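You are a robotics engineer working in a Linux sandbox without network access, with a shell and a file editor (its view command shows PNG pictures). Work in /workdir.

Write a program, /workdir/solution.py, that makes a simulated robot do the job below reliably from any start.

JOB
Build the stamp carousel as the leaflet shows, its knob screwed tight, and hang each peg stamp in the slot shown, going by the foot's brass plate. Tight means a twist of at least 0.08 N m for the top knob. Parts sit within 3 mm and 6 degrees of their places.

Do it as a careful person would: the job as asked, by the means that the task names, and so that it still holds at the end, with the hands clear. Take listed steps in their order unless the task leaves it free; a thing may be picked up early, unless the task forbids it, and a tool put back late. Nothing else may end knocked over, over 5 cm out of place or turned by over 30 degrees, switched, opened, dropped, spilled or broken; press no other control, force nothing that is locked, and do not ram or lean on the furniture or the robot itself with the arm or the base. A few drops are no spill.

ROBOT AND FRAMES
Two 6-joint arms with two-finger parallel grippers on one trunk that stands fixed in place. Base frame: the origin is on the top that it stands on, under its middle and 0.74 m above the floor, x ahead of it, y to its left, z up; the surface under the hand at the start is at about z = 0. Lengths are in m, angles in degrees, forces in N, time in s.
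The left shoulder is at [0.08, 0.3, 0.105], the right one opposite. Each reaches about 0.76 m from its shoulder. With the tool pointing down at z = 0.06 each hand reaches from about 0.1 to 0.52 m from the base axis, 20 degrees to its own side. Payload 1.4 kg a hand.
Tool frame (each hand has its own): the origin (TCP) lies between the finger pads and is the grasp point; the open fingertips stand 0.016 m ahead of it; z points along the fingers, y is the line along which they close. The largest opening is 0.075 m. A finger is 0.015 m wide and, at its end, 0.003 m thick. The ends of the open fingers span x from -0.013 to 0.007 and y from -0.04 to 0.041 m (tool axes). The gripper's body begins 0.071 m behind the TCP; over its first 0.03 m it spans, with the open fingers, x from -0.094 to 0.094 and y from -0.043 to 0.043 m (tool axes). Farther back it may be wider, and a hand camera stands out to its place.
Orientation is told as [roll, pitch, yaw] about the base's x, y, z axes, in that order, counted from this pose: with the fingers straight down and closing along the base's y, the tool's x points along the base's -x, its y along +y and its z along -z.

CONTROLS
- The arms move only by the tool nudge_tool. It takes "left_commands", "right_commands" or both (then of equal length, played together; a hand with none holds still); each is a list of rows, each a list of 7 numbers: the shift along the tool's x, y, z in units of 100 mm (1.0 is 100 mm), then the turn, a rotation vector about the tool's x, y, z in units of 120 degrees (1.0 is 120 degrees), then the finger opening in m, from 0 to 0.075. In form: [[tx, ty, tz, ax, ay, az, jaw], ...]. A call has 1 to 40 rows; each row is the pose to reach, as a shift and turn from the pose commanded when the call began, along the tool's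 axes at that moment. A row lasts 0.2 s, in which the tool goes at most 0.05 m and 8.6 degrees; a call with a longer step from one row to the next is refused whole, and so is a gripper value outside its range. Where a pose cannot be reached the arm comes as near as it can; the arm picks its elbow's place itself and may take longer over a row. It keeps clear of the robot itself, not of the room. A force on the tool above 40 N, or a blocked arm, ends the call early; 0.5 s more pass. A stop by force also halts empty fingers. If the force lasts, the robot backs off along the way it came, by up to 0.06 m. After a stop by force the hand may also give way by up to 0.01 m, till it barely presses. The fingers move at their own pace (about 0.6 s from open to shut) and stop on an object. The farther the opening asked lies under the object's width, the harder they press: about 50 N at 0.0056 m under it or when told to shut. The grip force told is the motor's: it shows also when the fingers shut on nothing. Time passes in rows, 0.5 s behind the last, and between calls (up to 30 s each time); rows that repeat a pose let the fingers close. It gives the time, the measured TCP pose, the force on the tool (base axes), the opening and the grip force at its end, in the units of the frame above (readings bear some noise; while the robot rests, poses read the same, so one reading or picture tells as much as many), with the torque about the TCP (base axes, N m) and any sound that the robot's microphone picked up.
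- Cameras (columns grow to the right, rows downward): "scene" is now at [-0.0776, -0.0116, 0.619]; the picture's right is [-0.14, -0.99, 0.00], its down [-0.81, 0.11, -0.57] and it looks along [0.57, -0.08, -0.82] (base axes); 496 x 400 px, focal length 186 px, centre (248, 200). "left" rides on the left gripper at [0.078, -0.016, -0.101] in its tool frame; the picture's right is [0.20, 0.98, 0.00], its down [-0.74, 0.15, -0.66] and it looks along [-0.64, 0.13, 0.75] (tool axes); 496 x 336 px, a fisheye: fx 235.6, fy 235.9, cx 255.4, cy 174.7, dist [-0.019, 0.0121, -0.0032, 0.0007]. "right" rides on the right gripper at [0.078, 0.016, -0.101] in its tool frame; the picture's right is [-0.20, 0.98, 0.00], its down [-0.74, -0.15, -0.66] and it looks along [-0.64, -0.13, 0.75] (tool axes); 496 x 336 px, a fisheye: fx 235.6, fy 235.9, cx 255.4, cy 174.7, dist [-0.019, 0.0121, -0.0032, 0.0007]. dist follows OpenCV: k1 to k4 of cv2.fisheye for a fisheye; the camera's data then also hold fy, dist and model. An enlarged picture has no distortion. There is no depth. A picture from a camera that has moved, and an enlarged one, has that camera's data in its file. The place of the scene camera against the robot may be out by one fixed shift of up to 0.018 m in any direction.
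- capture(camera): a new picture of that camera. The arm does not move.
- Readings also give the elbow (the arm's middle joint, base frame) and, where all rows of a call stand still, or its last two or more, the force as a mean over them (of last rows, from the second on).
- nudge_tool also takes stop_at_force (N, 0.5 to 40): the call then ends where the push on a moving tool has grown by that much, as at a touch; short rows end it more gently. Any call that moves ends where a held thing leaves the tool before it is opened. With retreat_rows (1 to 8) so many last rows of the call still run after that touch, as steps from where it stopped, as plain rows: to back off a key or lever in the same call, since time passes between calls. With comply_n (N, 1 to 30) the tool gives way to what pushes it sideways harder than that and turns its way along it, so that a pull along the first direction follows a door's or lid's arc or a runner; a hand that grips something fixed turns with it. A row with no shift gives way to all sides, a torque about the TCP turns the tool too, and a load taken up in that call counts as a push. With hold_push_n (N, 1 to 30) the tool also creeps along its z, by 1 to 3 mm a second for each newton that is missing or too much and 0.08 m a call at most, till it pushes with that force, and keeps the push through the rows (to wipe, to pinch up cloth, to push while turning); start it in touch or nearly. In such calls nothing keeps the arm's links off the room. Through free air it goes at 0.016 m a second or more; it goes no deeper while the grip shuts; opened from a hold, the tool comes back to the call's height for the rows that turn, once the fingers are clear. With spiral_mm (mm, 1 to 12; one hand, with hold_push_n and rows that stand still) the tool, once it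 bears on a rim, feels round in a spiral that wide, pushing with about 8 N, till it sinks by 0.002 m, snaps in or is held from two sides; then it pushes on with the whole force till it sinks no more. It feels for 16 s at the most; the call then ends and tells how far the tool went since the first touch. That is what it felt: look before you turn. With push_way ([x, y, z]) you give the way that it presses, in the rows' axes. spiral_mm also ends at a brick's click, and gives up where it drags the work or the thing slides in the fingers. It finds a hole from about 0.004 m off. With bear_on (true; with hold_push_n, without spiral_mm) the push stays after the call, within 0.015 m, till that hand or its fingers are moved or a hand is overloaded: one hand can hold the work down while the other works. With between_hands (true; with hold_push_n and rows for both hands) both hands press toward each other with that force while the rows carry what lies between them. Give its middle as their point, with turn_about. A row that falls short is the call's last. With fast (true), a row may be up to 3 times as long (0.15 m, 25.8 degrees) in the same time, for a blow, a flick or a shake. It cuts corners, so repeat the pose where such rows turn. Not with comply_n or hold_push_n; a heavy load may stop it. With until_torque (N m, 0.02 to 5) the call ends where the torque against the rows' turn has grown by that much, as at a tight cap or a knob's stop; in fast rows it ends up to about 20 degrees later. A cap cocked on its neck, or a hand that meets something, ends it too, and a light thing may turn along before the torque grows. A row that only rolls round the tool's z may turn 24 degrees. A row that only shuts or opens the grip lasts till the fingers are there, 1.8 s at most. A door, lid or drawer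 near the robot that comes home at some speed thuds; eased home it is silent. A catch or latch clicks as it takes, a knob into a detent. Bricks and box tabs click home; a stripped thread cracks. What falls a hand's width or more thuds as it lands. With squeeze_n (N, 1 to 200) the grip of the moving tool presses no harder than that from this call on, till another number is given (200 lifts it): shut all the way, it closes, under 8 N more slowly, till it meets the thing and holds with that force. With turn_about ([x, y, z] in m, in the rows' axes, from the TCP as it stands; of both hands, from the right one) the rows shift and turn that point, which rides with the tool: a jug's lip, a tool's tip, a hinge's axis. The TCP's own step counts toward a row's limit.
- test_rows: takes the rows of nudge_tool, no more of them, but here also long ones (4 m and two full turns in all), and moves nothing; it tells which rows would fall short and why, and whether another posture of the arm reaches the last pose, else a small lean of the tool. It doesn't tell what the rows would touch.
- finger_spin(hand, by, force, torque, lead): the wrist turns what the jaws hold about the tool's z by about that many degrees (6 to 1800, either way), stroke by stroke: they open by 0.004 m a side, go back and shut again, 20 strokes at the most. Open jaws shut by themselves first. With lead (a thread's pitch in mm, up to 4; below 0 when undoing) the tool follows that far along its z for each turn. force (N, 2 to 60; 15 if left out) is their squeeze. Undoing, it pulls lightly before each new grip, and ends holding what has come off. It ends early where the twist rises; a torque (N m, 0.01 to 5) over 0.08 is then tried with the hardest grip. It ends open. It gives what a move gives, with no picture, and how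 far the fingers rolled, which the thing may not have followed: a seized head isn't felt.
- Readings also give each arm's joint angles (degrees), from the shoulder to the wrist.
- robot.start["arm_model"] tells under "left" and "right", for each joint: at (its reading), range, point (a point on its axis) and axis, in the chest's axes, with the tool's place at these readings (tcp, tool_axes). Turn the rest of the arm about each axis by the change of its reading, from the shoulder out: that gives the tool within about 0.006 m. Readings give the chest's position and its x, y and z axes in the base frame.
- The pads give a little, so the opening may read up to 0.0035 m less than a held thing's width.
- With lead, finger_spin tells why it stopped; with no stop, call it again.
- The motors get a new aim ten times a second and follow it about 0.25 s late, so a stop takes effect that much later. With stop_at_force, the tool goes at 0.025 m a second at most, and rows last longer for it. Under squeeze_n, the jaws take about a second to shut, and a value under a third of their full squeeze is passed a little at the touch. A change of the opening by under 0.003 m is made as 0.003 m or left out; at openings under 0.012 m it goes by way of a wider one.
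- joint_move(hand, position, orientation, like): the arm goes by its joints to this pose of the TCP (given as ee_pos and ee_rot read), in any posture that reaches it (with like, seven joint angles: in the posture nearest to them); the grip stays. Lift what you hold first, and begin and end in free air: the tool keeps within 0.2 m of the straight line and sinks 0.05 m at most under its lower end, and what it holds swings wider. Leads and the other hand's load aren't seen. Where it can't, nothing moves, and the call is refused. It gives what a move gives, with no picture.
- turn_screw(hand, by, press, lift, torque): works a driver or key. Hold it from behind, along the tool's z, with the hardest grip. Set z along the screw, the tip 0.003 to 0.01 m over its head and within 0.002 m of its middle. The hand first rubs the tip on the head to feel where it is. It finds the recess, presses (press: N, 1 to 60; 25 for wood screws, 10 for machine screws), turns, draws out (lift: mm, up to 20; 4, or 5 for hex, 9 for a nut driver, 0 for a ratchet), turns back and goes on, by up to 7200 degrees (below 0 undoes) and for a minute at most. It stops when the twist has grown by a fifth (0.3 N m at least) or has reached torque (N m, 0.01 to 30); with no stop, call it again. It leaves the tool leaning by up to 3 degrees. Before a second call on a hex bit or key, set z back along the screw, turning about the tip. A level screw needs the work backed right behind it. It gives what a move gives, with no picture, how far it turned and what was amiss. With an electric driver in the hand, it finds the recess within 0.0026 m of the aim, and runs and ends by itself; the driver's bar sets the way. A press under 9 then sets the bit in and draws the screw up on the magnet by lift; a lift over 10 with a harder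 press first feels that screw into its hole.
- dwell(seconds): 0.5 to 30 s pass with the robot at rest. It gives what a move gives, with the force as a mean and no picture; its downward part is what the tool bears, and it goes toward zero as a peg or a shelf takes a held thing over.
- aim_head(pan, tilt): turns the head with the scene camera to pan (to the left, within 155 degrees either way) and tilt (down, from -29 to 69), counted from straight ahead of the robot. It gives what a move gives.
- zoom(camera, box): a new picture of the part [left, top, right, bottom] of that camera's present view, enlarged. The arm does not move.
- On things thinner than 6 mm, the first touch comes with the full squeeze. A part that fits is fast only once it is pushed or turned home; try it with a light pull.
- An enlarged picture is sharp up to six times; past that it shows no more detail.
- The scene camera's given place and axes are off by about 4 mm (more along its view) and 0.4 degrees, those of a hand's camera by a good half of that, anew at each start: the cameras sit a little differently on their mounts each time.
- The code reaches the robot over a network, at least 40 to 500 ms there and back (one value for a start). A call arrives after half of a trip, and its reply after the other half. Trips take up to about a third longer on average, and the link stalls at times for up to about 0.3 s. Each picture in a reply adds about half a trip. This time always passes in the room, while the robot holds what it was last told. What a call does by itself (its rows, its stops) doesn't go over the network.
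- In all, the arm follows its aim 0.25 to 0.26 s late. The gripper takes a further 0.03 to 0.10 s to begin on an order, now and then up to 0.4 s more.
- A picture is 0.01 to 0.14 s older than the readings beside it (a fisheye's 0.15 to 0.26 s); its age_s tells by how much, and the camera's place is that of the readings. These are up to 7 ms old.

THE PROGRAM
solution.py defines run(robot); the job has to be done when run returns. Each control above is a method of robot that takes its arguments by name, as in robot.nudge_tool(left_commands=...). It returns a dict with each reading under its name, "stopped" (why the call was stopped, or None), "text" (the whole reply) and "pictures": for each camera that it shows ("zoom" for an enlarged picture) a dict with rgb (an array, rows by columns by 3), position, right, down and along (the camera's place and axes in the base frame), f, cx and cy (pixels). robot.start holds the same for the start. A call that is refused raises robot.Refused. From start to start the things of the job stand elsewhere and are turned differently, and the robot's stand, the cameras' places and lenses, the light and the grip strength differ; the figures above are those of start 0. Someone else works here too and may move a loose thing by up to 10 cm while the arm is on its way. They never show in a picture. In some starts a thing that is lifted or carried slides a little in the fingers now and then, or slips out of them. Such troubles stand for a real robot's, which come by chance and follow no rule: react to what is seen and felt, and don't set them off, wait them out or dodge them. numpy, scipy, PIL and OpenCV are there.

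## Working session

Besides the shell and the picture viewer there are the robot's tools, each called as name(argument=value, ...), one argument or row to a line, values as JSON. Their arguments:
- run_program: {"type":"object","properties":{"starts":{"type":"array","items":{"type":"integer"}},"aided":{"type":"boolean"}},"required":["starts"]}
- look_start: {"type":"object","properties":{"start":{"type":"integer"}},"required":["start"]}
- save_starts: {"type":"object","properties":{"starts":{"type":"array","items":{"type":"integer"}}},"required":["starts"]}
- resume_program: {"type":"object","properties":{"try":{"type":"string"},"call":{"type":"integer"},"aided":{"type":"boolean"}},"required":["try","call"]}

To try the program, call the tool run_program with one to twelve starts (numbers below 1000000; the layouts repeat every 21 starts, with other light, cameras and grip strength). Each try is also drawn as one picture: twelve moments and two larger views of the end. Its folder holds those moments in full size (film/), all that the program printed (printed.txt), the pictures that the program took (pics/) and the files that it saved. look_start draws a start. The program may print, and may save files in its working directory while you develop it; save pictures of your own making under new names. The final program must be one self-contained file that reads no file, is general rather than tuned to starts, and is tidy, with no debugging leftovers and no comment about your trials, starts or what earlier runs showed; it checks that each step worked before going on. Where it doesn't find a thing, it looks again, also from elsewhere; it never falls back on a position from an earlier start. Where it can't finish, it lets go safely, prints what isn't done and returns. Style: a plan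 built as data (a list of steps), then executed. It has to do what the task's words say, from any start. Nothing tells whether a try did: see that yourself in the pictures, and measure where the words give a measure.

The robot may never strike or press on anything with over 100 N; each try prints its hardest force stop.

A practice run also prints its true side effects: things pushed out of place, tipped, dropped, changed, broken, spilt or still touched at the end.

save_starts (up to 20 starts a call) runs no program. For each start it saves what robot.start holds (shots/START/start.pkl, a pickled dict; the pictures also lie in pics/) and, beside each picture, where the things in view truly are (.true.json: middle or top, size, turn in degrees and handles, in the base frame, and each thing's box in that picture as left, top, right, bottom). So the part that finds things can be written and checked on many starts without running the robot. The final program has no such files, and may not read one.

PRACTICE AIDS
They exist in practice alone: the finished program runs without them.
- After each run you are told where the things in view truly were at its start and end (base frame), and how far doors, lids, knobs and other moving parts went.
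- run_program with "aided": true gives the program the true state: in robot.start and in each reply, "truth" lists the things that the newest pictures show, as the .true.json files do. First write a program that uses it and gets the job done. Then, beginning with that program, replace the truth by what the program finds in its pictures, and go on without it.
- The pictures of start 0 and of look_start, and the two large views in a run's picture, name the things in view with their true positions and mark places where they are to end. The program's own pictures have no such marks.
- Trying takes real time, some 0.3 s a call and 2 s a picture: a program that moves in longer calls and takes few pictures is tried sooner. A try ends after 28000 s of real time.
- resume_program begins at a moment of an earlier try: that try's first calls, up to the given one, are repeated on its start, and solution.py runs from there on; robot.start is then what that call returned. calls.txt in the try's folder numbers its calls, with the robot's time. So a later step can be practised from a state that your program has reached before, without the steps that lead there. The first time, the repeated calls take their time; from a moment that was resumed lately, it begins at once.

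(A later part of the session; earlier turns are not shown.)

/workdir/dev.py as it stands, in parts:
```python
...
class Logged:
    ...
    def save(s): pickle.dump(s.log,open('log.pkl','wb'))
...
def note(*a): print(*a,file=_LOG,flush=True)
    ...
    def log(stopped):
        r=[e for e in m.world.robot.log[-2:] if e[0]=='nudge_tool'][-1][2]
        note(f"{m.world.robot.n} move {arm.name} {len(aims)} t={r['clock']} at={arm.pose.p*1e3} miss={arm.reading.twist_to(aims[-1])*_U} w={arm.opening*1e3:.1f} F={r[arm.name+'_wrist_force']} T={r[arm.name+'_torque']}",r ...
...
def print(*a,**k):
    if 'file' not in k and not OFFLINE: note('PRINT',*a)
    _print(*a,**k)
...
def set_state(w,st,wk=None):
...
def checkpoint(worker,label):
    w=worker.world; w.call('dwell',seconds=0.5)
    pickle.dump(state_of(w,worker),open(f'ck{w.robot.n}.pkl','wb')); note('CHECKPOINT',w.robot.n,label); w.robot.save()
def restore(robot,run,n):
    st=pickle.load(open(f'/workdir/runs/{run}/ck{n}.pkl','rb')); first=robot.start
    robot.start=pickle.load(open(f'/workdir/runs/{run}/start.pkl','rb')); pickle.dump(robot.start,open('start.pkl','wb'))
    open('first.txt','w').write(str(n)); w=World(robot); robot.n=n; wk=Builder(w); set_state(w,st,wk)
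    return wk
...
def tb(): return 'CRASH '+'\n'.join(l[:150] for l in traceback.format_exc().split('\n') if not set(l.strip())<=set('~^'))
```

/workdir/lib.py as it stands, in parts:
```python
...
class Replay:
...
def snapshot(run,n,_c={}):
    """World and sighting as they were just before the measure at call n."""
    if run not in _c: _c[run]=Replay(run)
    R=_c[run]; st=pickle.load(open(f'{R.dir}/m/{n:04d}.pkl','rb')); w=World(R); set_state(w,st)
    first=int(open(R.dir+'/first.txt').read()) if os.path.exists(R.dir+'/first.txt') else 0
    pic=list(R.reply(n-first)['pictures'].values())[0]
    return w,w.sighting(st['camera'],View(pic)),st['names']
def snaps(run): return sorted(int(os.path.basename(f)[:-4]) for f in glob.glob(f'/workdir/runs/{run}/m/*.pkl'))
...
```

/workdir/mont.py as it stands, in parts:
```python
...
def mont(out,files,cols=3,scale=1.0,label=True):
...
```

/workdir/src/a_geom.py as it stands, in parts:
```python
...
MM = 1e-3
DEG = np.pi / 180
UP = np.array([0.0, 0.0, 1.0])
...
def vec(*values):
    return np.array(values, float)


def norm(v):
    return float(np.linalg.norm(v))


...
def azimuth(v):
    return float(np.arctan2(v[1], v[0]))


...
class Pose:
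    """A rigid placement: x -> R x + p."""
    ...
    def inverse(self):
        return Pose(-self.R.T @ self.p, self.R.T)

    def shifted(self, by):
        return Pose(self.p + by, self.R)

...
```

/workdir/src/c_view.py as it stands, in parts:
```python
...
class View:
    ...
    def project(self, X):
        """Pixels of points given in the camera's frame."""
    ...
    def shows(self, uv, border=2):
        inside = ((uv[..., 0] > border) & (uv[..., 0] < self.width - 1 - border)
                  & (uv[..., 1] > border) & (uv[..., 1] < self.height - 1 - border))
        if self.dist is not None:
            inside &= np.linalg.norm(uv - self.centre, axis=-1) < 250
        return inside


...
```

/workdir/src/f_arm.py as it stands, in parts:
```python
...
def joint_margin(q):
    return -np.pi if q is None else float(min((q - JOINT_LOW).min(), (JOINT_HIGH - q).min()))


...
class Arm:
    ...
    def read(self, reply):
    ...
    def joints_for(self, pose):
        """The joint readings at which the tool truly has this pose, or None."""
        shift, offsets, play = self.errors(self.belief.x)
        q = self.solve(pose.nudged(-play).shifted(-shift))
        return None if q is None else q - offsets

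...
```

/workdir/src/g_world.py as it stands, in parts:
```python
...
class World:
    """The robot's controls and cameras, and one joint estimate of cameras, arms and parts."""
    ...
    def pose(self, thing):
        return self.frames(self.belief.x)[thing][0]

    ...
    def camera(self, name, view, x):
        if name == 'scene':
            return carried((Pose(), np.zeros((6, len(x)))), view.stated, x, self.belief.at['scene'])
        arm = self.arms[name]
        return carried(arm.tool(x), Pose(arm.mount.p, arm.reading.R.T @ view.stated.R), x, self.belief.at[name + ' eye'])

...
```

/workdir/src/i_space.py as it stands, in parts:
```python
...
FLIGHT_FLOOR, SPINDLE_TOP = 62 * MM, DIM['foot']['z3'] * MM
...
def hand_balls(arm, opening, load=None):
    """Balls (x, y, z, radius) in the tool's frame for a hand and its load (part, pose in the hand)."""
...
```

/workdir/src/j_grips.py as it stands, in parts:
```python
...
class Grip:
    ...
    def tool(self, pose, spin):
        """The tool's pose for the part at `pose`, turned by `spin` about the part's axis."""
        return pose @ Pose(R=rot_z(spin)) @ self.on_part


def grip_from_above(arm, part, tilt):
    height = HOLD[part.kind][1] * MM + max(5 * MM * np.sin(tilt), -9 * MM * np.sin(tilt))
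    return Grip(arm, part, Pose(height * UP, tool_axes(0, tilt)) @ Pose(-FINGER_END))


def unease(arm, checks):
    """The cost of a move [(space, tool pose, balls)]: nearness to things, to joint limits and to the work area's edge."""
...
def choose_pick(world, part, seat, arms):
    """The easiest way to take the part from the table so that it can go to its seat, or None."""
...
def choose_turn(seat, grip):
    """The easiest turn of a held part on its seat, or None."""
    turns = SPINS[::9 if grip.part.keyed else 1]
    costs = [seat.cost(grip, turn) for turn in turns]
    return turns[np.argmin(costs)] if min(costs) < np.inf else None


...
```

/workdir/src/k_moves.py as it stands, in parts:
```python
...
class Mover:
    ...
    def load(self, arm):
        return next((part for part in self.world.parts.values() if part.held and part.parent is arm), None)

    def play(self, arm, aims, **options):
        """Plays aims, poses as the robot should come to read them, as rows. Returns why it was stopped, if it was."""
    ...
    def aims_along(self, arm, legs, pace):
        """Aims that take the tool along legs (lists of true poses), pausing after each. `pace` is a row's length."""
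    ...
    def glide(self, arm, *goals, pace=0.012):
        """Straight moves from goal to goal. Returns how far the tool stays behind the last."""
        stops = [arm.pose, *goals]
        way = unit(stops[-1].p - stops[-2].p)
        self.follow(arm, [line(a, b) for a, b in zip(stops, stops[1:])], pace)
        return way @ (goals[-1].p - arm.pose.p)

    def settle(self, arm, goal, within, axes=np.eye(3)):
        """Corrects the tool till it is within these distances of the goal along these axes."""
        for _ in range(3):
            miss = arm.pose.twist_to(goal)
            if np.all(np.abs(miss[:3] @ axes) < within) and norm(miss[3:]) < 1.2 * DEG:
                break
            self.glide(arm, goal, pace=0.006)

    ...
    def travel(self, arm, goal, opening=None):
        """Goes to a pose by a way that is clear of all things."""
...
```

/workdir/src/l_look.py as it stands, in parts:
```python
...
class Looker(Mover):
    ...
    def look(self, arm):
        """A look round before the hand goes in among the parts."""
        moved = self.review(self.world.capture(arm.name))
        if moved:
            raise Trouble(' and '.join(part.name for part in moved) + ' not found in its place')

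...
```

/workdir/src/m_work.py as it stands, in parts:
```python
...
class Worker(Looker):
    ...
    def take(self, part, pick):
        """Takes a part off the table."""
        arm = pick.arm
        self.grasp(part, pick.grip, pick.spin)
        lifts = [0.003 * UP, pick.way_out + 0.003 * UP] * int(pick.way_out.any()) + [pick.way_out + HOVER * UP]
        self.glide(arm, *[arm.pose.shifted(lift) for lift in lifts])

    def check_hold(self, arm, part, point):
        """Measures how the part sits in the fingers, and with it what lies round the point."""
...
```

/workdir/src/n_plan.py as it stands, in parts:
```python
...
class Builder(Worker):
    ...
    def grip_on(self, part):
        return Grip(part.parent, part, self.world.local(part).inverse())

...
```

```bash
cd /workdir && cat src/n_plan.py dev.py exp9.py lg.sh build.py
```

```text
# ---------------------------------------------------------------- the plan

class Job:
    """Any one of these parts is to go to a seat, by one of the worker's skills."""

    def __init__(self, name, choices, skill, seat, *place):
        self.name, self.choices, self.skill, self.seat_kind, self.place = name, choices, skill, seat, place
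        self.part = None

    def seat(self, world, part):
        return self.seat_kind(world, part, *self.place)

    @property
    def done(self):
        return self.part is not None and self.part.mounted


def make_plan():
    """The leaflet's steps in their order. The jobs within one step may go in any order."""
    collars, sleeves = ('collar1', 'collar2'), ('sleeve1', 'sleeve2')
    return [
        [Job('the lower collar', collars, Worker.thread, SpindleSeat, 12 * MM)],
        [Job('the lower sleeve', sleeves, Worker.thread, SpindleSeat, 20 * MM)],
        [Job('the large wheel', ['lwheel'], Worker.thread, SpindleSeat, 56 * MM)],
        [Job(f'the large {colour} stamp', [colour], Worker.hang, SlotSeat, 'lwheel', slot) for slot, colour in enumerate(LARGE)],
        [Job('the upper sleeve', sleeves, Worker.thread, SpindleSeat, 74 * MM)],
        [Job('the small wheel', ['swheel'], Worker.thread, SpindleSeat, 110 * MM)],
        [Job(f'the small {colour} stamp', [colour], Worker.hang, SlotSeat, 'swheel', slot) for slot, colour in enumerate(SMALL)],
        [Job('the upper collar', collars, Worker.thread, SpindleSeat, 128 * MM)],
    ]


class Builder(Worker):
    """Carries out the plan."""
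    ATTEMPTS = 6

    def part_for(self, job):
        """The job's part: the one in a hand, else the one on the table that is nearest to the foot."""
        parts = [part for part in map(self.world.parts.get, job.choices) if part.known and not part.mounted]
        if not parts or not self.world.foot.known:
            raise Trouble('a part is not found')
        return min(parts, key=lambda part: (not part.held, self.from_foot(part)))

    def from_foot(self, part):
        return norm(self.world.pose(part).p - self.world.pose(self.world.foot).p)

    def next_job(self, jobs):
        """The job whose part is nearest to the foot, of those whose seat is free."""
        def rank(job):
            try:
                part = self.part_for(job)
            except Trouble:
                return 2, 0
            return bool(job.seat(self.world, part).blockers()), self.from_foot(part)
        return min(jobs, key=rank)

    def grip_on(self, part):
        return Grip(part.parent, part, self.world.local(part).inverse())

    def set_aside(self, part):
        """Moves a part, or puts a held one down, to a roomy place."""
        for seat in spare_seats(self.world, part):
            if not part.held:
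                pick = choose_pick(self.world, part, seat, self.arms)
                if not pick:
                    continue
                self.take(part, pick)
            turn = choose_turn(seat, self.grip_on(part))
            if turn is not None:
                return self.put_down(part, seat, self.grip_on(part), turn)
        raise Trouble(f'there is no way to set {part.name} aside')

    def fetch(self, job, part):
        """Makes room for the job's part and takes it."""
        world = self.world
        while job.seat(world, part).blockers():
            self.set_aside(job.seat(world, part).blockers()[0])
        pick = choose_pick(world, part, job.seat(world, part), self.arms)
        if pick and part.name == 'lwheel':
            self.hover(part, pick.grip, pick.spin, 2 * HOVER)
            self.square_hole(pick.arm, part)
            pick = choose_pick(world, part, job.seat(world, part), self.arms)
        if not pick:
            self.set_aside(part)
            raise Trouble(f'{part.name} was hard to reach')
        self.take(part, pick)

    def attempt(self, job):
        part = self.part_for(job)
        for stray in filter(None, map(self.load, self.arms)):
            if stray is not part:
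                self.set_aside(stray)
        if not part.held:
            self.fetch(job, part)
        seat, grip = job.seat(self.world, part), self.grip_on(part)
        turn = None if seat.blockers() else choose_turn(seat, grip)
        if turn is None:
            self.set_aside(part)
            raise Trouble(f'{part.name} needs another grip')
        job.part = part
        job.skill(self, part, seat, grip, turn)

    def recover(self):
        for arm in self.arms:
            self.back_out(arm)
        if self.world.unknown():
            self.survey()

    def do(self, job):
        """Works at a job till it is done or the attempts are used up."""
        self.steady = set()
        for attempt in range(self.ATTEMPTS):
            try:
                if attempt:
                    self.recover()
                if job.done:
                    return
                return self.attempt(job)
            except Trouble as trouble:
                print(f'{job.name}: {trouble}')

    def build(self, plan):
        for step in plan:
            waiting = [job for job in step if not job.done]
            while waiting:
                job = self.next_job(waiting)
                waiting.remove(job)
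                self.do(job)
            if not all(job.done for job in step):
                return

# ======== dev helpers
import pickle, time, os, traceback
class Logged:
    def __init__(s, robot):
        s.robot=robot; s.start=robot.start; s.Refused=robot.Refused; s.log=[]; s.n=0
    def __getattr__(s, name):
        f=getattr(s.robot,name)
        def g(**kw):
            t=time.time(); s.n+=1
            r=f(**kw)
            k={a:b for a,b in r.items() if a not in('pictures',)}
            k['pictures']={c:{a:b for a,b in p.items() if a!='rgb'} for c,p in r.get('pictures',{}).items()}
            s.log.append((name,kw,k,time.time()-t))
            return r
        return g
    def save(s): pickle.dump(s.log,open('log.pkl','wb'))
OFFLINE=os.path.basename(os.getcwd())=='workdir'; SNAP=True
_LOG=open('/dev/null' if OFFLINE else 'dev.txt','w')
def note(*a): print(*a,file=_LOG,flush=True)
np.set_printoptions(precision=1,suppress=True,linewidth=200)
_U=np.repeat([1e3,57.3],3)
def _overlay(w,s):
    view=s.view; im=(255*(view.rgb[:,:,::-1]/255.)**0.7).astype('u1'); x=w.belief.x
    for o in outlines(view,w.camera(s.camera,view,x)[0],{k:b[:2] for k,b in w.bodies(s.camera,x).items()}):
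        if o.piece.material=='robot' or o.piece.kind=='rim': continue
        for p in o.uv[o.free]: cv2.circle(im,tuple(np.round(p*8).astype(int)),5,(0,255,0),-1,cv2.LINE_AA,3)
    return im
_measure=World.measure
def _m(w,s,*a,**k):
    if k.get('aligned') or OFFLINE: return _measure(w,s,*a,**k)
    os.makedirs('m',exist_ok=True); n=w.robot.n
    if SNAP: st=state_of(w); st['P']=st['P']; st['camera']=s.camera; st['names']=a[0] if a else None; pickle.dump(st,open(f'm/{n:04d}.pkl','wb'))
    before=w.frames(w.belief.x); v=_measure(w,s,*a,**k); after=w.frames(w.belief.x)
    cv2.imwrite(f'm/{n:04d}.jpg',_overlay(w,s))
    t=f'{n} see {s.camera} {"zoom" if s.view.dist is None else "full"} n={sum(x.found for x in w.tallies.values()):.0f} low='+','.join(f'{k}:{x.share:.2f}/{x.count:.0f}'+'!'*(v.get(k)==False) for k,x in w.tallies.items() if x.share<0.65 and x.count>6)
    for a in w.arms.values():
        if a.name==s.camera: t+=f' dtool={before[a][0].twist_to(after[a][0])*_U}'
    for p in w.parts.values():
        if p.known and isinstance(p.parent,Arm):
            L=w.local(p); F=w.pose(w.foot).inverse()@w.pose(p); sp=w.tallies.get(p.name,Tally()); sp=sp.share,sp.count
            t+=f' held {p.name} {sp[0]:.2f}/{sp[1]:.0f} off={w.belief.x[w.belief.at[p.name]]*_U} onfoot={F.p*1e3} lean={F.axis[:2]*57.3}'+(f' yaw={azimuth(F.R[:,0])/DEG:.1f}' if p.keyed else '')+f' sd={w.doubt_between(p,w.foot)*1e3:.1f}'
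    note(t); return v
World.measure=_m
_play=Mover.play
def _r(m,arm,aims,**k):
    def log(stopped):
        r=[e for e in m.world.robot.log[-2:] if e[0]=='nudge_tool'][-1][2]
        note(f"{m.world.robot.n} move {arm.name} {len(aims)} t={r['clock']} at={arm.pose.p*1e3} miss={arm.reading.twist_to(aims[-1])*_U} w={arm.opening*1e3:.1f} F={r[arm.name+'_wrist_force']} T={r[arm.name+'_torque']}",r['stopped'] or '',r.get('sound') or r.get('sounds') or [l for l in r['text'].split('\n') if 'sound' in l or 'hear' in l] or '')
    try: r=_play(m,arm,aims,**k)
    except Trouble: log(None); raise
    log(r); return r
Mover.play=_r
_print=print
def print(*a,**k):
    if 'file' not in k and not OFFLINE: note('PRINT',*a)
    _print(*a,**k)
_take=Worker.take
def _t(k,part,pick):
    note('=====',part.name,pick.arm.name,'tilt %.0f spin %.0f cost %.1f'%(pick.grip.tilt/DEG,pick.spin/DEG,pick.cost),'at',k.world.pose(part).p*1e3,'out',pick.way_out*1e3); return _take(k,part,pick)
Worker.take=_t
_find=Finder.find
def _f(f,parts):
    parts=list(parts); _find(f,parts); note('find',f.sighting.camera,' '.join(f"{p.name}:{f.scores[p.name][-1]:.2f}" for p in parts))
Finder.find=_f
_do=Builder.do
def _d(k,job):
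    t=time.time(); c=time.process_time(); n=k.world.robot.n; _do(k,job); w=k.world
    if job.done:
        L=w.local(job.part); home=job.seat(w,job.part).home; d=home.inverse()@L
        W=w.parts['swheel' if w.parts['swheel'].mounted else 'lwheel']
        note('DONE',job.name,'off',d.p*1e3,rotvec(d.R)/DEG,'wheel',rotvec(w.local(W).R)/DEG if W.mounted else '','calls',w.robot.n-n,'real %.0f cpu %.0f'%(time.time()-t,time.process_time()-c))
    else: note('FAILED',job.name)
    checkpoint(k,job.name)
Builder.do=_d
PLAN=make_plan()
def _pp(p): return p.p,p.R
def state_of(w,worker=None):
    return dict(x=w.belief.x.copy(),P=w.belief.P.astype('f8' if worker else 'f4'),white=w.white,fence=w.fence,n=w.robot.n,
        views={k:dict(v.__dict__,rgb=None,stated=(v.stated.p,v.stated.R)) for k,v in w.full_view.items()},
        parts={k:(p.parent.name if p.parent else None,(p.rest.p,p.rest.R) if p.rest is not None else None) for k,p in w.parts.items()},
        extra={k:{a:b for a,b in p.__dict__.items() if isinstance(b,(bool,int,float,str))} for k,p in w.parts.items()},
        readings={k:(a.reading.p,a.reading.R,a.joints,a.opening) for k,a in w.arms.items()},
        commands={k:(_pp(a.command),a.droop.copy(),[_pp(p) for p in a.way_back]) for k,a in w.arms.items()},
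        jobs={j.name:j.part.name for s in PLAN for j in s if j.part},
        arms={k:(a.lag,a.base_angle,a.mount.p,a.mount.R,a.jaw) for k,a in w.arms.items()})
def set_state(w,st,wk=None):
    w.belief.x,w.belief.P,w.white,w.fence=st['x'].copy(),st['P'].astype(float),st['white'],st['fence']
    for k,d in st['views'].items(): v=View.__new__(View); v.__dict__=dict(d,stated=Pose(*d['stated'])); w.full_view[k]=v
    for k,(par,rest) in st['parts'].items():
        p=w.parts[k]; p.parent=w.arms.get(par) or w.parts.get(par); p.rest=rest and Pose(*rest); p.__dict__.update(st.get('extra',{}).get(k,{}))
    for k,(lag,b,p,R,j) in st['arms'].items():
        a=w.arms[k]; a.lag,a.base_angle,a.mount,a.jaw=lag,b,Pose(p,R),j
        if 'readings' in st: r=st['readings'][k]; a.reading,a.joints,a.opening=Pose(r[0],r[1]),r[2],r[3]
        if 'commands' in st: c=st['commands'][k]; a.command,a.droop,a.way_back=Pose(*c[0]),c[1].copy(),[Pose(*p) for p in c[2]]
    for s in PLAN:
        for j in s: j.part=w.parts.get(st.get('jobs',{}).get(j.name))
def checkpoint(worker,label):
    w=worker.world; w.call('dwell',seconds=0.5)
    pickle.dump(state_of(w,worker),open(f'ck{w.robot.n}.pkl','wb')); note('CHECKPOINT',w.robot.n,label); w.robot.save()
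def restore(robot,run,n):
    st=pickle.load(open(f'/workdir/runs/{run}/ck{n}.pkl','rb')); first=robot.start
    robot.start=pickle.load(open(f'/workdir/runs/{run}/start.pkl','rb')); pickle.dump(robot.start,open('start.pkl','wb'))
    open('first.txt','w').write(str(n)); w=World(robot); robot.n=n; wk=Builder(w); set_state(w,st,wk)
    return wk
def begin(robot):
    pickle.dump(dict(robot.start),open('start.pkl','wb')); return Builder(World(robot))
START=int(os.getcwd().split('start')[-1]) if 'start' in os.path.basename(os.getcwd()) else -1
def tb(): return 'CRASH '+'\n'.join(l[:150] for l in traceback.format_exc().split('\n') if not set(l.strip())<=set('~^'))
def run(robot):
    robot=Logged(robot)
    try:
        k=begin(robot); k.get_ready(); checkpoint(k,'ready')
        k.build([s for s in PLAN if len(s)==1] if START==1 else PLAN)
        for a in k.arms: k.park(a)
    except Exception: note(tb())
    finally: robot.save()
#!/bin/bash
# lg.sh run from to
awk -v a=$2 -v b=$3 '/^[0-9]+ /{n=$1} n>=a && n<=b' runs/$1/dev.txt | sed 's/ T=\[[^]]*\]//; s/  */ /g; s/\[ /[/g' | cut -c1-${4:-210}
import sys,glob
src=[open(f).read().strip('\n') for f in sorted(glob.glob('/workdir/src/*.py'))]
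extra=[open(f).read() for f in sys.argv[1:]]
open('/workdir/solution.py','w').write('\n\n\n'.join(src+extra)+'\n')
```

```bash
cd /workdir && ls runs | tail -20 && ls runs/015_start0 | head -50 && cat t20.py lib.py mont.py && grep -n "knob" -r shots/0/pics/*.true.json | head -3 | cut -c1-300
```

```text
008_start1
009_start0
009_start12
009_start16
009_start17
009_start19
009_start3
009_start7
010_start1
011_start1
012_start1
013_start5
014_start0
014_start1
014_start2
014_start3
015_start0
015_start1
015_start2
015_start3
calls.txt
ck116.pkl
ck138.pkl
ck164.pkl
ck186.pkl
ck208.pkl
ck230.pkl
ck251.pkl
ck272.pkl
ck293.pkl
ck315.pkl
ck341.pkl
ck364.pkl
ck39.pkl
ck401.pkl
ck422.pkl
ck445.pkl
ck470.pkl
ck62.pkl
ck85.pkl
dev.txt
film
film.png
log.pkl
m
pics
printed.txt
solution.py
start.pkl
# t20.py out run:n run:n ...   -> verdict montage after refit
exec(open('lib.py').read())
ims=[]
for a in sys.argv[2:]:
    run,n=a.split(':'); run=os.path.basename(glob.glob(f'runs/{run}*')[0]) if 'start' not in run else run
    n=snaps(run)[int(n)] if int(n)<0 else int(n)
    w,s,names=snapshot(run,n); t=time.time(); v=w.measure(s,names)
    print(run,n,'%.1fs'%(time.time()-t),' '.join(f'{k}:{x.share:.2f}/{x.count:.0f}'+'!'*(v.get(k)==False) for k,x in w.tallies.items()))
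    im=verdicts(w,s,names or [p.name for p in w.parts.values() if p.known]); cv2.putText(im,f'{run} {n}',(5,15),0,0.5,(255,255,0),1); ims.append(im)
H=max(i.shape[0] for i in ims); W=max(i.shape[1] for i in ims); c=min(3,len(ims))
ims=[np.pad(i,((0,H-i.shape[0]),(0,W-i.shape[1]),(0,0))) for i in ims]; ims+=[0*ims[0]]*(-len(ims)%c)
cv2.imwrite(sys.argv[1],np.vstack([np.hstack(ims[i:i+c]) for i in range(0,len(ims),c)]))
import os; os.environ['OMP_NUM_THREADS']='1'; os.environ['OPENBLAS_NUM_THREADS']='1'
import pickle,json,glob,sys,time
for f in sorted(glob.glob('/workdir/src/*.py')): exec(compile(open(f).read(),f,'exec'))
from mont import mont
exec(compile(open('/workdir/dev.py').read(),'dev.py','exec'))
np.set_printoptions(precision=2,suppress=True,linewidth=200)
U=np.repeat([1e3,57.3],3)
def truth(start):
    out={}
    for t in json.load(open(f'/workdir/shots/{start}/pics/000_scene.true.json'))['things']:
        n=t['name']; w=n.split()
        k='foot' if 'foot' in n else w[1] if 'collar' in n or 'sleeve' in n or 'stamp' in n else n[0]+'wheel'
        if k in('collar','sleeve'): k+='2' if k+'1' in out else '1'
        out[k]=Pose([t['centre'][0],t['centre'][1],0],rot_z((t['yaw']-90)*DEG))
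    return out
class Replay:
    class Refused(Exception): pass
    def __init__(s,run):
        s.dir=f'/workdir/runs/{run}'; s.log=pickle.load(open(s.dir+'/log.pkl','rb')); s.n=0
        files=iter(sorted((f for f in glob.glob(s.dir+'/pics/*.png') if not os.path.basename(f).startswith('000_')),key=lambda f:int(os.path.basename(f).split('_')[0])))
        s.first=int(open(s.dir+'/dev.txt').read().split()[0])-1 if 0 else 0
        s.files={(n+1,c):next(files,None) for n,e in enumerate(s.log) for c in e[2]['pictures']}
        f=s.dir+'/start.pkl'
        s.start=pickle.load(open(f if os.path.exists(f) else f'/workdir/shots/{run.split("start")[1]}/start.pkl','rb'))
    def reply(s,n):
        name,kw,r,_=s.log[n-1]; r=dict(r)
        r['pictures']={c:dict(p,rgb=cv2.imread(s.files[n,c])[:,:,::-1]) for c,p in r['pictures'].items()}
        return r
    def __getattr__(s,name):
        def g(**kw):
            s.n+=1; assert s.log[s.n-1][0]==name,(s.n,name,s.log[s.n-1][0]); return s.reply(s.n)
        return g
def overlay(w,s,scale=1,gamma=0.7,label=False):
    view=s.view; im=(255*(view.rgb[:,:,::-1]/255.)**gamma).astype('u1'); im=cv2.resize(im,None,fx=scale,fy=scale,interpolation=cv2.INTER_CUBIC)
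    x=w.belief.x; seen=set()
    for o in outlines(view,w.camera(s.camera,view,x)[0],{k:b[:2] for k,b in w.bodies(s.camera,x).items()}):
        if o.piece.material=='robot' or o.piece.kind=='rim': continue
        for p in o.uv[o.free]: cv2.circle(im,tuple(np.round(((p+.5)*scale-.5)*8).astype(int)),6,(0,255,0),-1,cv2.LINE_AA,3)
        if label and o.name not in seen: cv2.putText(im,o.name,tuple((o.uv.max(0)*scale).astype(int)),0,0.5,(0,255,255),1); seen.add(o.name)
    return im

def snapshot(run,n,_c={}):
    """World and sighting as they were just before the measure at call n."""
    if run not in _c: _c[run]=Replay(run)
    R=_c[run]; st=pickle.load(open(f'{R.dir}/m/{n:04d}.pkl','rb')); w=World(R); set_state(w,st)
    first=int(open(R.dir+'/first.txt').read()) if os.path.exists(R.dir+'/first.txt') else 0
    pic=list(R.reply(n-first)['pictures'].values())[0]
    return w,w.sighting(st['camera'],View(pic)),st['names']
def snaps(run): return sorted(int(os.path.basename(f)[:-4]) for f in glob.glob(f'/workdir/runs/{run}/m/*.pkl'))
def verdicts(w,s,names,scale=1,gamma=0.6):
    view=s.view; im=(255*(view.rgb[:,:,::-1]/255.)**gamma).astype('u1'); im=cv2.resize(im,None,fx=scale,fy=scale,interpolation=cv2.INTER_CUBIC)
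    x=w.belief.x; cam,cs=w.camera(s.camera,view,x); B=w.bodies(s.camera,x); seen=outlines(view,cam,{k:b[:2] for k,b in B.items()})
    for name in names:
        ps=[o for o in seen if o.name==name and o.free.any()]
        if not ps: continue
        t=Trace(view,name,ps,cam,cs,*B[name][1:]); t.search(s.image,4); t.evidence(0*x,0)
        for p,f,a in zip(t.uv,t.support>0.15,t.alien): cv2.circle(im,tuple(np.round(((p+.5)*scale-.5)*8).astype(int)),9,(0,255,0) if f else (0,0,255) if a else (0,255,255),-1,cv2.LINE_AA,3)
    return im
import sys,cv2,numpy as np
def mont(out,files,cols=3,scale=1.0,label=True):
    ims=[]
    for f in files:
        im=cv2.imread(f) if isinstance(f,str) else f
        if scale!=1: im=cv2.resize(im,None,fx=scale,fy=scale,interpolation=cv2.INTER_CUBIC if scale>1 else cv2.INTER_AREA)
        im=im.copy()
        if label and isinstance(f,str): cv2.putText(im,f.split('/')[-1][:-4],(3,14),0,0.45,(0,255,255),1)
        ims.append(im)
    H=max(i.shape[0] for i in ims); W=max(i.shape[1] for i in ims)
    rows=(len(ims)+cols-1)//cols
    o=np.zeros((H*rows,W*cols,3),np.uint8)
    for k,i in enumerate(ims):
        o[k//cols*H:k//cols*H+i.shape[0],k%cols*W:k%cols*W+i.shape[1]]=i
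    cv2.imwrite(out,o)
def plot(series,xl,yl,size=(420,260),title='',line=False,yt=None):
    W,H=size; im=np.full((H,W,3),255,np.uint8)
    P=lambda x,y:(int((x-xl[0])/(xl[1]-xl[0])*(W-1)),int((1-(np.clip(y,*yl)-yl[0])/(yl[1]-yl[0]))*(H-1)))
    for y in (np.linspace(yl[0],yl[1],9) if yt is None else yt): cv2.line(im,P(xl[0],y),P(xl[1],y),(220,220,220)); cv2.putText(im,'%.2g'%y,P(xl[0],y),0,0.3,(0,0,0))
    cv2.line(im,P(0,yl[0]),P(0,yl[1]),(200,200,200))
    for (xs,ys),c in zip(series,[(255,0,0),(0,0,255),(0,150,0),(0,0,0)]):
        pts=[P(x,y) for x,y in zip(xs,ys)]
        for p in pts: cv2.circle(im,p,2,c,-1)
        if line and pts: cv2.polylines(im,[np.array(pts)],False,c)
    cv2.putText(im,title,(40,14),0,0.45,(0,0,0)); cv2.rectangle(im,(0,0),(W-1,H-1),(0,0,0)); return im
if __name__=='__main__':
    mont(sys.argv[1],sys.argv[4:],int(sys.argv[2]),float(sys.argv[3]))
```

View /workdir/start0/pics/000_scene.png

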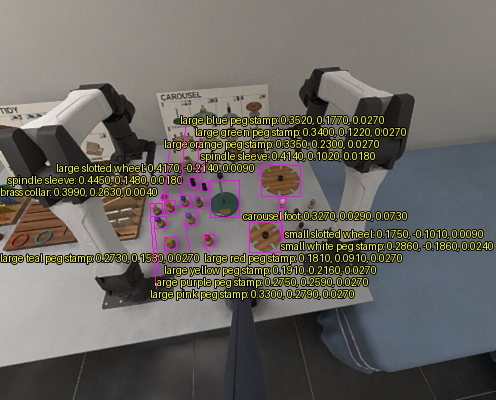

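```bash
cd /workdir && cat > t22.py <<'EOF'
exec(open('lib.py').read())
for run,n in (('015_start0',470),('015_start1',211)):
    R=Replay(run); w=World(R); st=pickle.load(open(f'runs/{run}/ck{n}.pkl','rb')); set_state(w,st)
    print(run,'knob',w.pose(w.parts['knob']).p*1e3,'foot',w.pose(w.foot).p*1e3)
    foot=w.pose(w.foot)
    for arm in w.arms.values():
        print(arm.name, 'heading',azimuth(foot.p-arm.shoulder)/DEG)
        for tilt in (0,6,10,14,18,22,26,30,35,45,60,75):
            g=grip_from_above(arm,w.parts['knob'],tilt*DEG)
            s=''
            for spin in np.arange(-180,180,10):
                q=arm.joints_for(g.tool(Pose(foot.p+0.142*UP),spin*DEG)); m=joint_margin(q)/DEG
                s+='.' if m<0 else str(min(9,int(m/2)))
            print('%3d'%tilt,s)
EOF
python3 t22.py; ls runs/006* runs/008*/pics | head -60
```

```text
015_start0 knob [474.08  39.48   0.  ] foot [332.36  30.95   0.  ]
left heading -44.64958614962516
  0 ..........................0.........
  6 ....................................
 10 .......01122333322110...............
 14 ......0123456666543210..............
 18 ......0245788998875420..............
 22 ......1357999999997531..............
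 26 ......1479999999999741..............
 30 ......1589999999999851..............
 35 ......1699999999999962..............
 45 ......1899999999999981..............
 60 .......99999999999999...............
 75 .......46999999999998...............
right heading 50.54622186139904
  0 ....................................
  6 ....................................
 10 ....................................
 14 .....................00000..........
 18 ..................01344544310.......
 22 .................0246788876420......
 26 .................1479999999751......
 30 .................3799999999973......
 35 ................059999999999950.....
 45 ................299999999999992.....
 60 ................399999999999993.....
 75 ................089999999999961.....
015_start1 knob [442.47  23.06   0.  ] foot [331.49  28.45   0.  ]
left heading -45.00596370901297
  0 ....................................
  6 ....................................
 10 ........001122221100................
 14 .......02344555543310...............
 18 .......13567888876531...............
 22 ......0357999999987520..............
 26 ......0469999999999630..............
 30 ......1589999999999840..............
 35 ......1699999999999951..............
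 45 ......1899999999999971..............
 60 .......99999999999999...............
 75 .......68999999999976...............
right heading 50.42325345574214
  0 ....................................
  6 ....................................
 10 ....................................
 14 ...................012222210........
 18 ..................13456665431.......
 22 .................1467999997641......
 26 .................3689999999863......
 30 ................048999999999840.....
 35 ................169999999999961.....
 45 ................399999999999993.....
 60 ................499999999999994.....
 75 ................179999999999962.....
runs/006_start1:
calls.txt
film
film.png
log.pkl
pics
printed.txt
solution.py

runs/008_start1/pics:
000_left.json
000_left.png
000_right.json
000_right.png
000_scene.json
000_scene.png
002_scene.json
002_scene.png
005_left.json
005_left.png
006_zoom.json
006_zoom.png
009_right.json
009_right.png
010_zoom.json
010_zoom.png
012_left.json
012_left.png
013_zoom.json
013_zoom.png
015_right.json
015_right.png
016_zoom.json
016_zoom.png
019_left.json
019_left.png
020_zoom.json
020_zoom.png
022_right.json
022_right.png
023_zoom.json
023_zoom.png
025_left.json
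025_left.png
026_zoom.json
026_zoom.png
029_right.json
029_right.png
030_zoom.json
030_zoom.png
032_zoom.json
032_zoom.png
035_zoom.json
035_zoom.png
036_zoom.json
036_zoom.png
038_zoom.json
038_zoom.png
041_zoom.json
041_zoom.png
```

```bash
cd /workdir && cat runs/015_start0/printed.txt | tail -5; tail -30 runs/015_start0/dev.txt | cut -c1-220; tail -3 runs/015_start0/calls.txt | cut -c1-300
```

```text
the small brown stamp: brown is not seen in the fingers
the small black stamp: black is not seen in its slot
DONE the small grey stamp off [-0.4 -0.4 -0.3] [-0.1  0.6  0. ] wheel [-0.1  0.2 -2. ] calls 22 real 44 cpu 4
CHECKPOINT 445 the small grey stamp
===== collar2 left tilt 28 spin 10 cost 5.4 at [498.1 287.    0. ] out [0. 0. 0.]
446 move right 18 t=713.6 at=[ 218.9 -360.7  249. ] miss=[ 0.4  1.2  1.2  0.3 -0.4  0.6] w=25.7 F=[-0.4, -0.1, -0.6] T=[0.03, 0.02, -0.02]  
447 move left 16 t=717.5 at=[492.  286.1  76.7] miss=[ 0.5 -0.1  0.3  0.2  0.3  0.1] w=40.6 F=[0.5, -0.7, 0.8] T=[0.04, 0.01, -0.02]  
448 see left full n=26 low= dtool=[ 0.7 -1.7  0.3 -0.2 -0.  -0. ]
449 move left 8 t=720.2 at=[492.  286.3  34.4] miss=[ 0.2  0.4 -0.1 -0.  -0.3 -0.1] w=40.6 F=[0.1, -1.0, 0.4] T=[-0.01, 0.0, 0.04]  
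450 see left zoom n=112 low= dtool=[-0.9 -0.3  1.  -0.2  0.1 -0. ]
451 move left 5 t=722.2 at=[492.1 286.2  16.9] miss=[ 0.5  0.2  1.2  0.1 -0.1 -0.1] w=40.6 F=[0.3, 0.2, -1.6] T=[0.01, -0.02, 0.0]  
452 move left 3 t=723.6 at=[492.2 286.1  17. ] miss=[ 0.3  0.   1.4  0.1 -0.  -0. ] w=40.6 F=[-0.3, 0.2, -0.3] T=[0.0, 0.01, -0.01]  
453 move left 3 t=724.9 at=[493.2 286.2  17.9] miss=[-0.7 -0.   0.4  0.   0.1 -0.1] w=40.6 F=[0.2, 0.1, -0.9] T=[-0.01, 0.01, 0.03]  
454 move left 3 t=726.8 at=[492.8 286.2  18.4] miss=[ 0.  -0.  -0.3  0.1 -0.2  0. ] w=24.6 F=[0.2, -0.5, 0.2] T=[-0.02, 0.01, 0.01]  
455 move left 6 t=728.7 at=[492.2 287.2  58. ] miss=[ 0.7 -0.7  0.2 -0.   0.  -0.1] w=24.6 F=[-0.2, -0.7, -1.3] T=[-0.01, -0.01, 0.03]  
456 move left 21 t=733.7 at=[329.4  36.3 180.2] miss=[-0.8 -0.8 -0.2 -0.3 -0.4 -0.2] w=24.6 F=[1.4, -0.5, 0.4] T=[0.02, 0.04, 0.05]  
457 see left full n=160 low= dtool=[-0.7 -0.5  0.1  0.2  0.1 -0.1] held collar2 0.98/19 off=[ 0.1  0.2  0.6 -0.1 -1.   0.1] onfoot=[ -0.1  -1.  161.2] lean=[ 0.4 -0. ] sd=1.1
458 see left zoom n=302 low=black:0.57/35 dtool=[ 0.2 -0.3 -0.4  0.1  0.  -0. ] held collar2 0.99/70 off=[ 0.5  0.2  0.1 -0.5  0.1  0.3] onfoot=[  0.1  -1.1 161.1] lean=[-0.   1.2] sd=0.5
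459 move left 3 t=736.4 at=[329.4  35.2 169.9] miss=[-0.4 -0.3 -0.1 -0.4  0.   0.1] w=24.6 F=[0.1, -0.9, -0.3] T=[0.0, 0.01, -0.02]  
460 see left zoom n=258 low=black:0.61/35 dtool=[ 0.2  0.2 -0.1  0.1  0.   0. ] held collar2 0.99/66 off=[ 0.3  0.3  0.4 -0.4  0.4 -0. ] onfoot=[ -1.   -0.7 150.9] lean=[-0.4  0.5] sd=0.5
461 move left 3 t=738.2 at=[328.9  35.4 170. ] miss=[-0.4 -0.5 -0.1 -0.2 -0.2  0.1] w=24.6 F=[1.2, -0.8, -0.7] T=[0.0, 0.01, 0.01]  
462 move left 6 t=740.1 at=[328.9  34.6 158. ] miss=[-0.3  0.3 -0.1  0.2  0.3  0.2] w=24.6 F=[-0.1, 0.1, -0.6] T=[0.0, 0.0, -0.01]  
463 see left zoom n=241 low= dtool=[-0.1  0.2  0.2  0.1  0.   0. ] held collar2 0.98/65 off=[ 0.4  0.3  0.3 -0.3  0.3  0. ] onfoot=[ -0.3  -0.1 139.4] lean=[ 0.3 -0.3] sd=0.5
464 move left 5 t=742.4 at=[328.   34.2 148. ] miss=[ 0.7  0.4 -0.2  0.1  0.2  0.2] w=24.6 F=[-0.1, 0.5, -1.1] T=[0.01, 0.01, -0.01]  
465 move left 3 t=743.7 at=[328.6  33.9 147.9] miss=[ 0.2  0.8 -0.1  0.2  0.2  0.1] w=24.6 F=[-0.4, -0.1, -0.1] T=[-0.03, 0.02, 0.02]  
466 move left 3 t=745.2 at=[329.3  33.8 148. ] miss=[-0.7  0.4 -0.2  0.1  0.1  0. ] w=34.7 F=[-0.7, 1.5, -0.1] T=[0.03, -0.02, 0.02]  
467 move left 6 t=747.1 at=[330.3  33.4 176.8] miss=[-0.9  0.4 -0.7  0.1  0.1  0. ] w=34.7 F=[-0.3, 0.5, -0.8] T=[0.03, 0.0, 0.01]  
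468 see left full n=140 low=collar2:0.64/23 dtool=[-0.   0.   0.3  0.   0.   0. ]
469 see left zoom n=247 low=black:0.60/35,collar2:0.60/83 dtool=[ 0.  -0.  -0.2  0.  -0.   0. ]
DONE the upper collar off [-0.3  0.6 -0.3] [0.6 0.5 0. ] wheel [ 0.1  0.  -1.6] calls 24 real 30 cpu 2
CHECKPOINT 470 the upper collar
471 move left 16 t=753.3 at=[219.9 360.8 250.4] miss=[ 0.2 -0.8 -0.5  0.  -0.1 -0.3] w=34.7 F=[0.0, -0.1, -0.1] T=[0.01, -0.02, 0.01]  
469 747.9 s zoom
470 749.4 s dwell
471 753.3 s nudge_tool
```

```bash
cd /workdir && cat > t23.py <<'EOF'
exec(open('lib.py').read())
ims=[]
for run in ('015_start0','015_start1','015_start2','015_start3'):
    best=[]
    for n in snaps(run):
        st=pickle.load(open(f'runs/{run}/m/{n:04d}.pkl','rb'))
        if st['camera']=='scene' or st['parts']['knob'][1] is None: continue
        w,s,_=snapshot(run,n); cam=w.camera(s.camera,s.view,w.belief.x)[0]
        X=cam.inverse()(w.pose(w.parts['knob'])(0.012*UP)); uv=s.view.project(X)
        sc=s.view.f[0]/norm(X)
        if X[2]>0 and s.view.shows(uv,int(sc*0.012)): best.append((sc,n,uv,s.view.rgb))
    for sc,n,uv,rgb in sorted(best,key=lambda b:-b[0])[:3]:
        h=int(sc*0.025); im=np.pad(rgb,((h,h),(h,h),(0,0)))[int(uv[1]):int(uv[1])+2*h,int(uv[0]):int(uv[0])+2*h]
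        ims.append((255*(cv2.resize(im,(300,300),interpolation=cv2.INTER_CUBIC)[:,:,::-1]/255.)**0.5).astype('u1')); print(run,n,sc/1e3)
mont('v.png',ims,4)
EOF
time python3 t23.py
```

```text
015_start0 148 3.4066898604392946
015_start0 127 3.32957463304774
015_start0 434 2.7272020784307798
015_start1 117 2.5833763201142195
015_start1 141 2.5593904479956158
015_start1 135 2.516674307632822
015_start2 146 3.779735535826701
015_start2 150 3.5309421053713077
015_start2 152 3.5225724018240707
015_start3 153 3.110447357247415
015_start3 286 3.0082948964974925
015_start3 151 2.995570176208572
real	0m9.865s
user	0m9.206s
sys	0m0.374s
```

View /workdir/v.png

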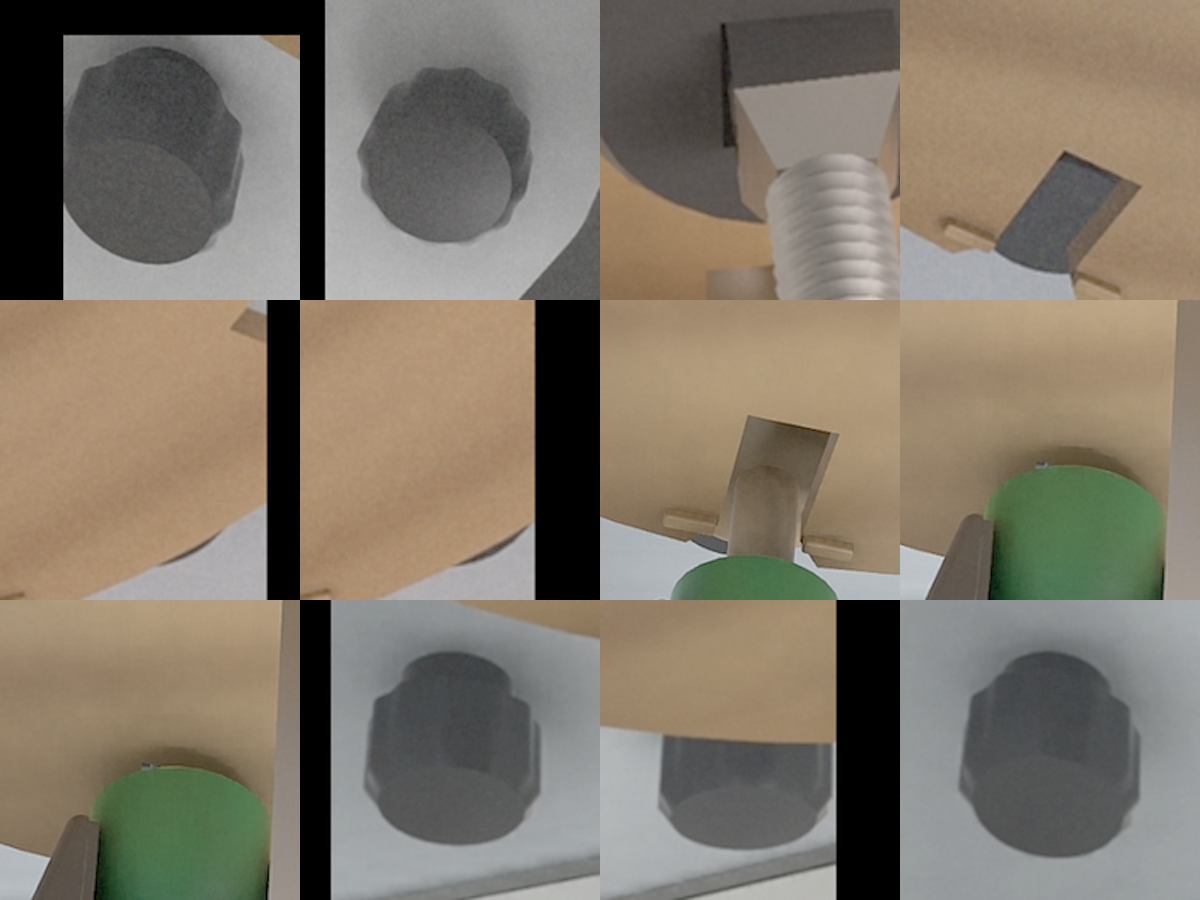

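```bash
cd /workdir && cat > exp10.py <<'EOF'
class KnobSeat(SpindleSeat):
    tilts=(22,26)
    def lowest(self,grip): return self.height
    def cost(self,grip,spin):
        balls=hand_balls(grip.arm,grip.ajar)
        return unease(grip.arm,[(self.space,grip.tool(self.foot.shifted(h*UP),spin+a*DEG),balls) for h,a in ((SPINDLE_TOP+0.016,0),(self.height,0),(self.height,-50),(self.height,-100))])
def run(robot):
    robot=Logged(robot)
    try:
        k=restore(robot,'015_start1',211); w=k.world; part=w.parts['knob']; foot=w.foot
        seat=KnobSeat(w,part,0.136)
        pick=choose_pick(w,part,seat,k.arms); k.take(part,pick); arm=pick.arm
        grip=k.grip_on(part); turn=choose_turn(seat,grip); note('turn',turn/DEG)
        def goal(h,a=0): return k.goal(part,foot,Pose(h*UP),turn+a*DEG)
        def check(h): k.check_hold(arm,part,w.pose(foot)((h+0.004)*UP))
        k.travel(arm,goal(SPINDLE_TOP+0.016)); k.look(arm); check(SPINDLE_TOP)
        k.glide(arm,goal(SPINDLE_TOP+0.005)); check(SPINDLE_TOP)
        k.settle(arm,goal(SPINDLE_TOP+0.004),vec(0.6,0.6,2)*MM); check(SPINDLE_TOP)
        checkpoint(k,'over stud')
        note('lag',k.glide(arm,goal(SPINDLE_TOP-0.004),pace=0.002)); check(SPINDLE_TOP)
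        note('lag',k.glide(arm,goal(SPINDLE_TOP-0.009),pace=0.002)); check(SPINDLE_TOP)
        aims=k.aims_along(arm,[[goal(SPINDLE_TOP-0.009,-a) for a in range(5,101,5)]],0.01)
        note('stop',k.play(arm,aims,until_torque=0.15)); note(robot.log[-1][2]['text']); check(SPINDLE_TOP)
        note('pull lag',k.glide(arm,goal(SPINDLE_TOP+0.004,-100),pace=0.002)); check(SPINDLE_TOP)
        checkpoint(k,'pulled')
    except Exception: note(tb())
    finally: robot.save()
EOF
python3 build.py dev.py exp10.py
```

```text
(no output)
```

resume_program(
  try="015_start1",
  call=211,
)

```text
start 1: the program ran to its end; ended at 302 s after 0 calls; force stops 0; side effects: none; picture: runs/016_start1/film.png
truly, at the start (base frame, m): carousel foot middle [0.331, 0.022, 0.073], turned -82.0 degrees; brass collar middle [0.482, 0.215, 0.004], turned -162.0 degrees; spindle sleeve middle [0.403, 0.204, 0.018], turned -167.0 degrees; large slotted wheel middle [0.418, -0.216, 0.009], turned -98.0 degrees; spindle sleeve middle [0.491, 0.016, 0.018], turned 146.0 degrees; small slotted wheel middle [0.14, -0.038, 0.009], turned -107.0 degrees; brass collar middle [0.418, 0.247, 0.004], turned -168.0 degrees; large red peg stamp middle [0.221, 0.101, 0.027], turned -159.0 degrees; large orange peg stamp middle [0.328, 0.24, 0.027], turned -179.0 degrees; large yellow peg stamp middle [0.214, 0.264, 0.027], turned 170.0 degrees; large green peg stamp middle [0.343, 0.141, 0.027], turned -176.0 degrees; large teal peg stamp middle [0.167, 0.071, 0.027], turned 167.0 degrees; large blue peg stamp middle [0.336, 0.189, 0.027], turned 169.0 degrees; large purple peg stamp middle [0.216, 0.208, 0.027], turned 150.0 degrees; large pink peg stamp middle [0.284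, 0.158, 0.027], turned 171.0 degrees; small white peg stamp middle [0.281, -0.207, 0.024], turned 171.0 degrees
truly, at the end (base frame, m): carousel foot middle [0.331, 0.022, 0.073], turned -82.0 degrees; brass collar middle [0.33, 0.022, 0.132], turned 155.0 degrees; spindle sleeve middle [0.33, 0.022, 0.092], turned 163.0 degrees; large slotted wheel middle [0.331, 0.022, 0.065], turned -81.0 degrees; spindle sleeve middle [0.331, 0.022, 0.038], turned 159.0 degrees; small slotted wheel middle [0.331, 0.022, 0.119], turned -82.0 degrees; brass collar middle [0.33, 0.022, 0.016], turned 70.0 degrees; large red peg stamp middle [0.221, 0.101, 0.027], turned -159.0 degrees; large orange peg stamp middle [0.328, 0.24, 0.027], turned -179.0 degrees; large yellow peg stamp middle [0.214, 0.264, 0.027], turned 170.0 degrees; large green peg stamp middle [0.343, 0.141, 0.027], turned -176.0 degrees; large teal peg stamp middle [0.167, 0.071, 0.027], turned 167.0 degrees; large blue peg stamp middle [0.336, 0.189, 0.027], turned 169.0 degrees; large purple peg stamp middle [0.216, 0.208, 0.027], turned 150.0 degrees; large pink peg stamp middle [0.284, 0.158, 0.027], turned 171.0 degrees; small white peg stamp middle [0.281, -0.207, 0.024], turned 171.0 degrees
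```

```bash
cd /workdir && cat runs/016_start1/dev.txt | cut -c1-330; ls runs/016_start1/m/*.jpg; python3 mont.py v.png 4 0.7 $(ls runs/016_start1/m/*.jpg | tail -8)
```

```text
CRASH Traceback (most recent call last):
  File "solution.py", line 2071, in run
    pick=choose_pick(w,part,seat,k.arms); k.take(part,pick); arm=pick.arm
  File "solution.py", line 2007, in _t
    note('=====',part.name,pick.arm.name,'tilt %.0f spin %.0f cost %.1f'%(pick.grip.tilt/DEG,pick.spin/DEG,pick.cost),'at',k.world.pose(part).p*1e3,'o
AttributeError: 'NoneType' object has no attribute 'arm'ls: cannot access 'runs/016_start1/m/*.jpg': No such file or directory
ls: cannot access 'runs/016_start1/m/*.jpg': No such file or directory
Traceback (most recent call last):
  File "/workdir/mont.py", line 27, in <module>
    mont(sys.argv[1],sys.argv[4:],int(sys.argv[2]),float(sys.argv[3]))
    ~~~~^^^^^^^^^^^^^^^^^^^^^^^^^^^^^^^^^^^^^^^^^^^^^^^^^^^^^^^^^^^^^^
  File "/workdir/mont.py", line 10, in mont
    H=max(i.shape[0] for i in ims); W=max(i.shape[1] for i in ims)
ValueError: max() iterable argument is empty
```

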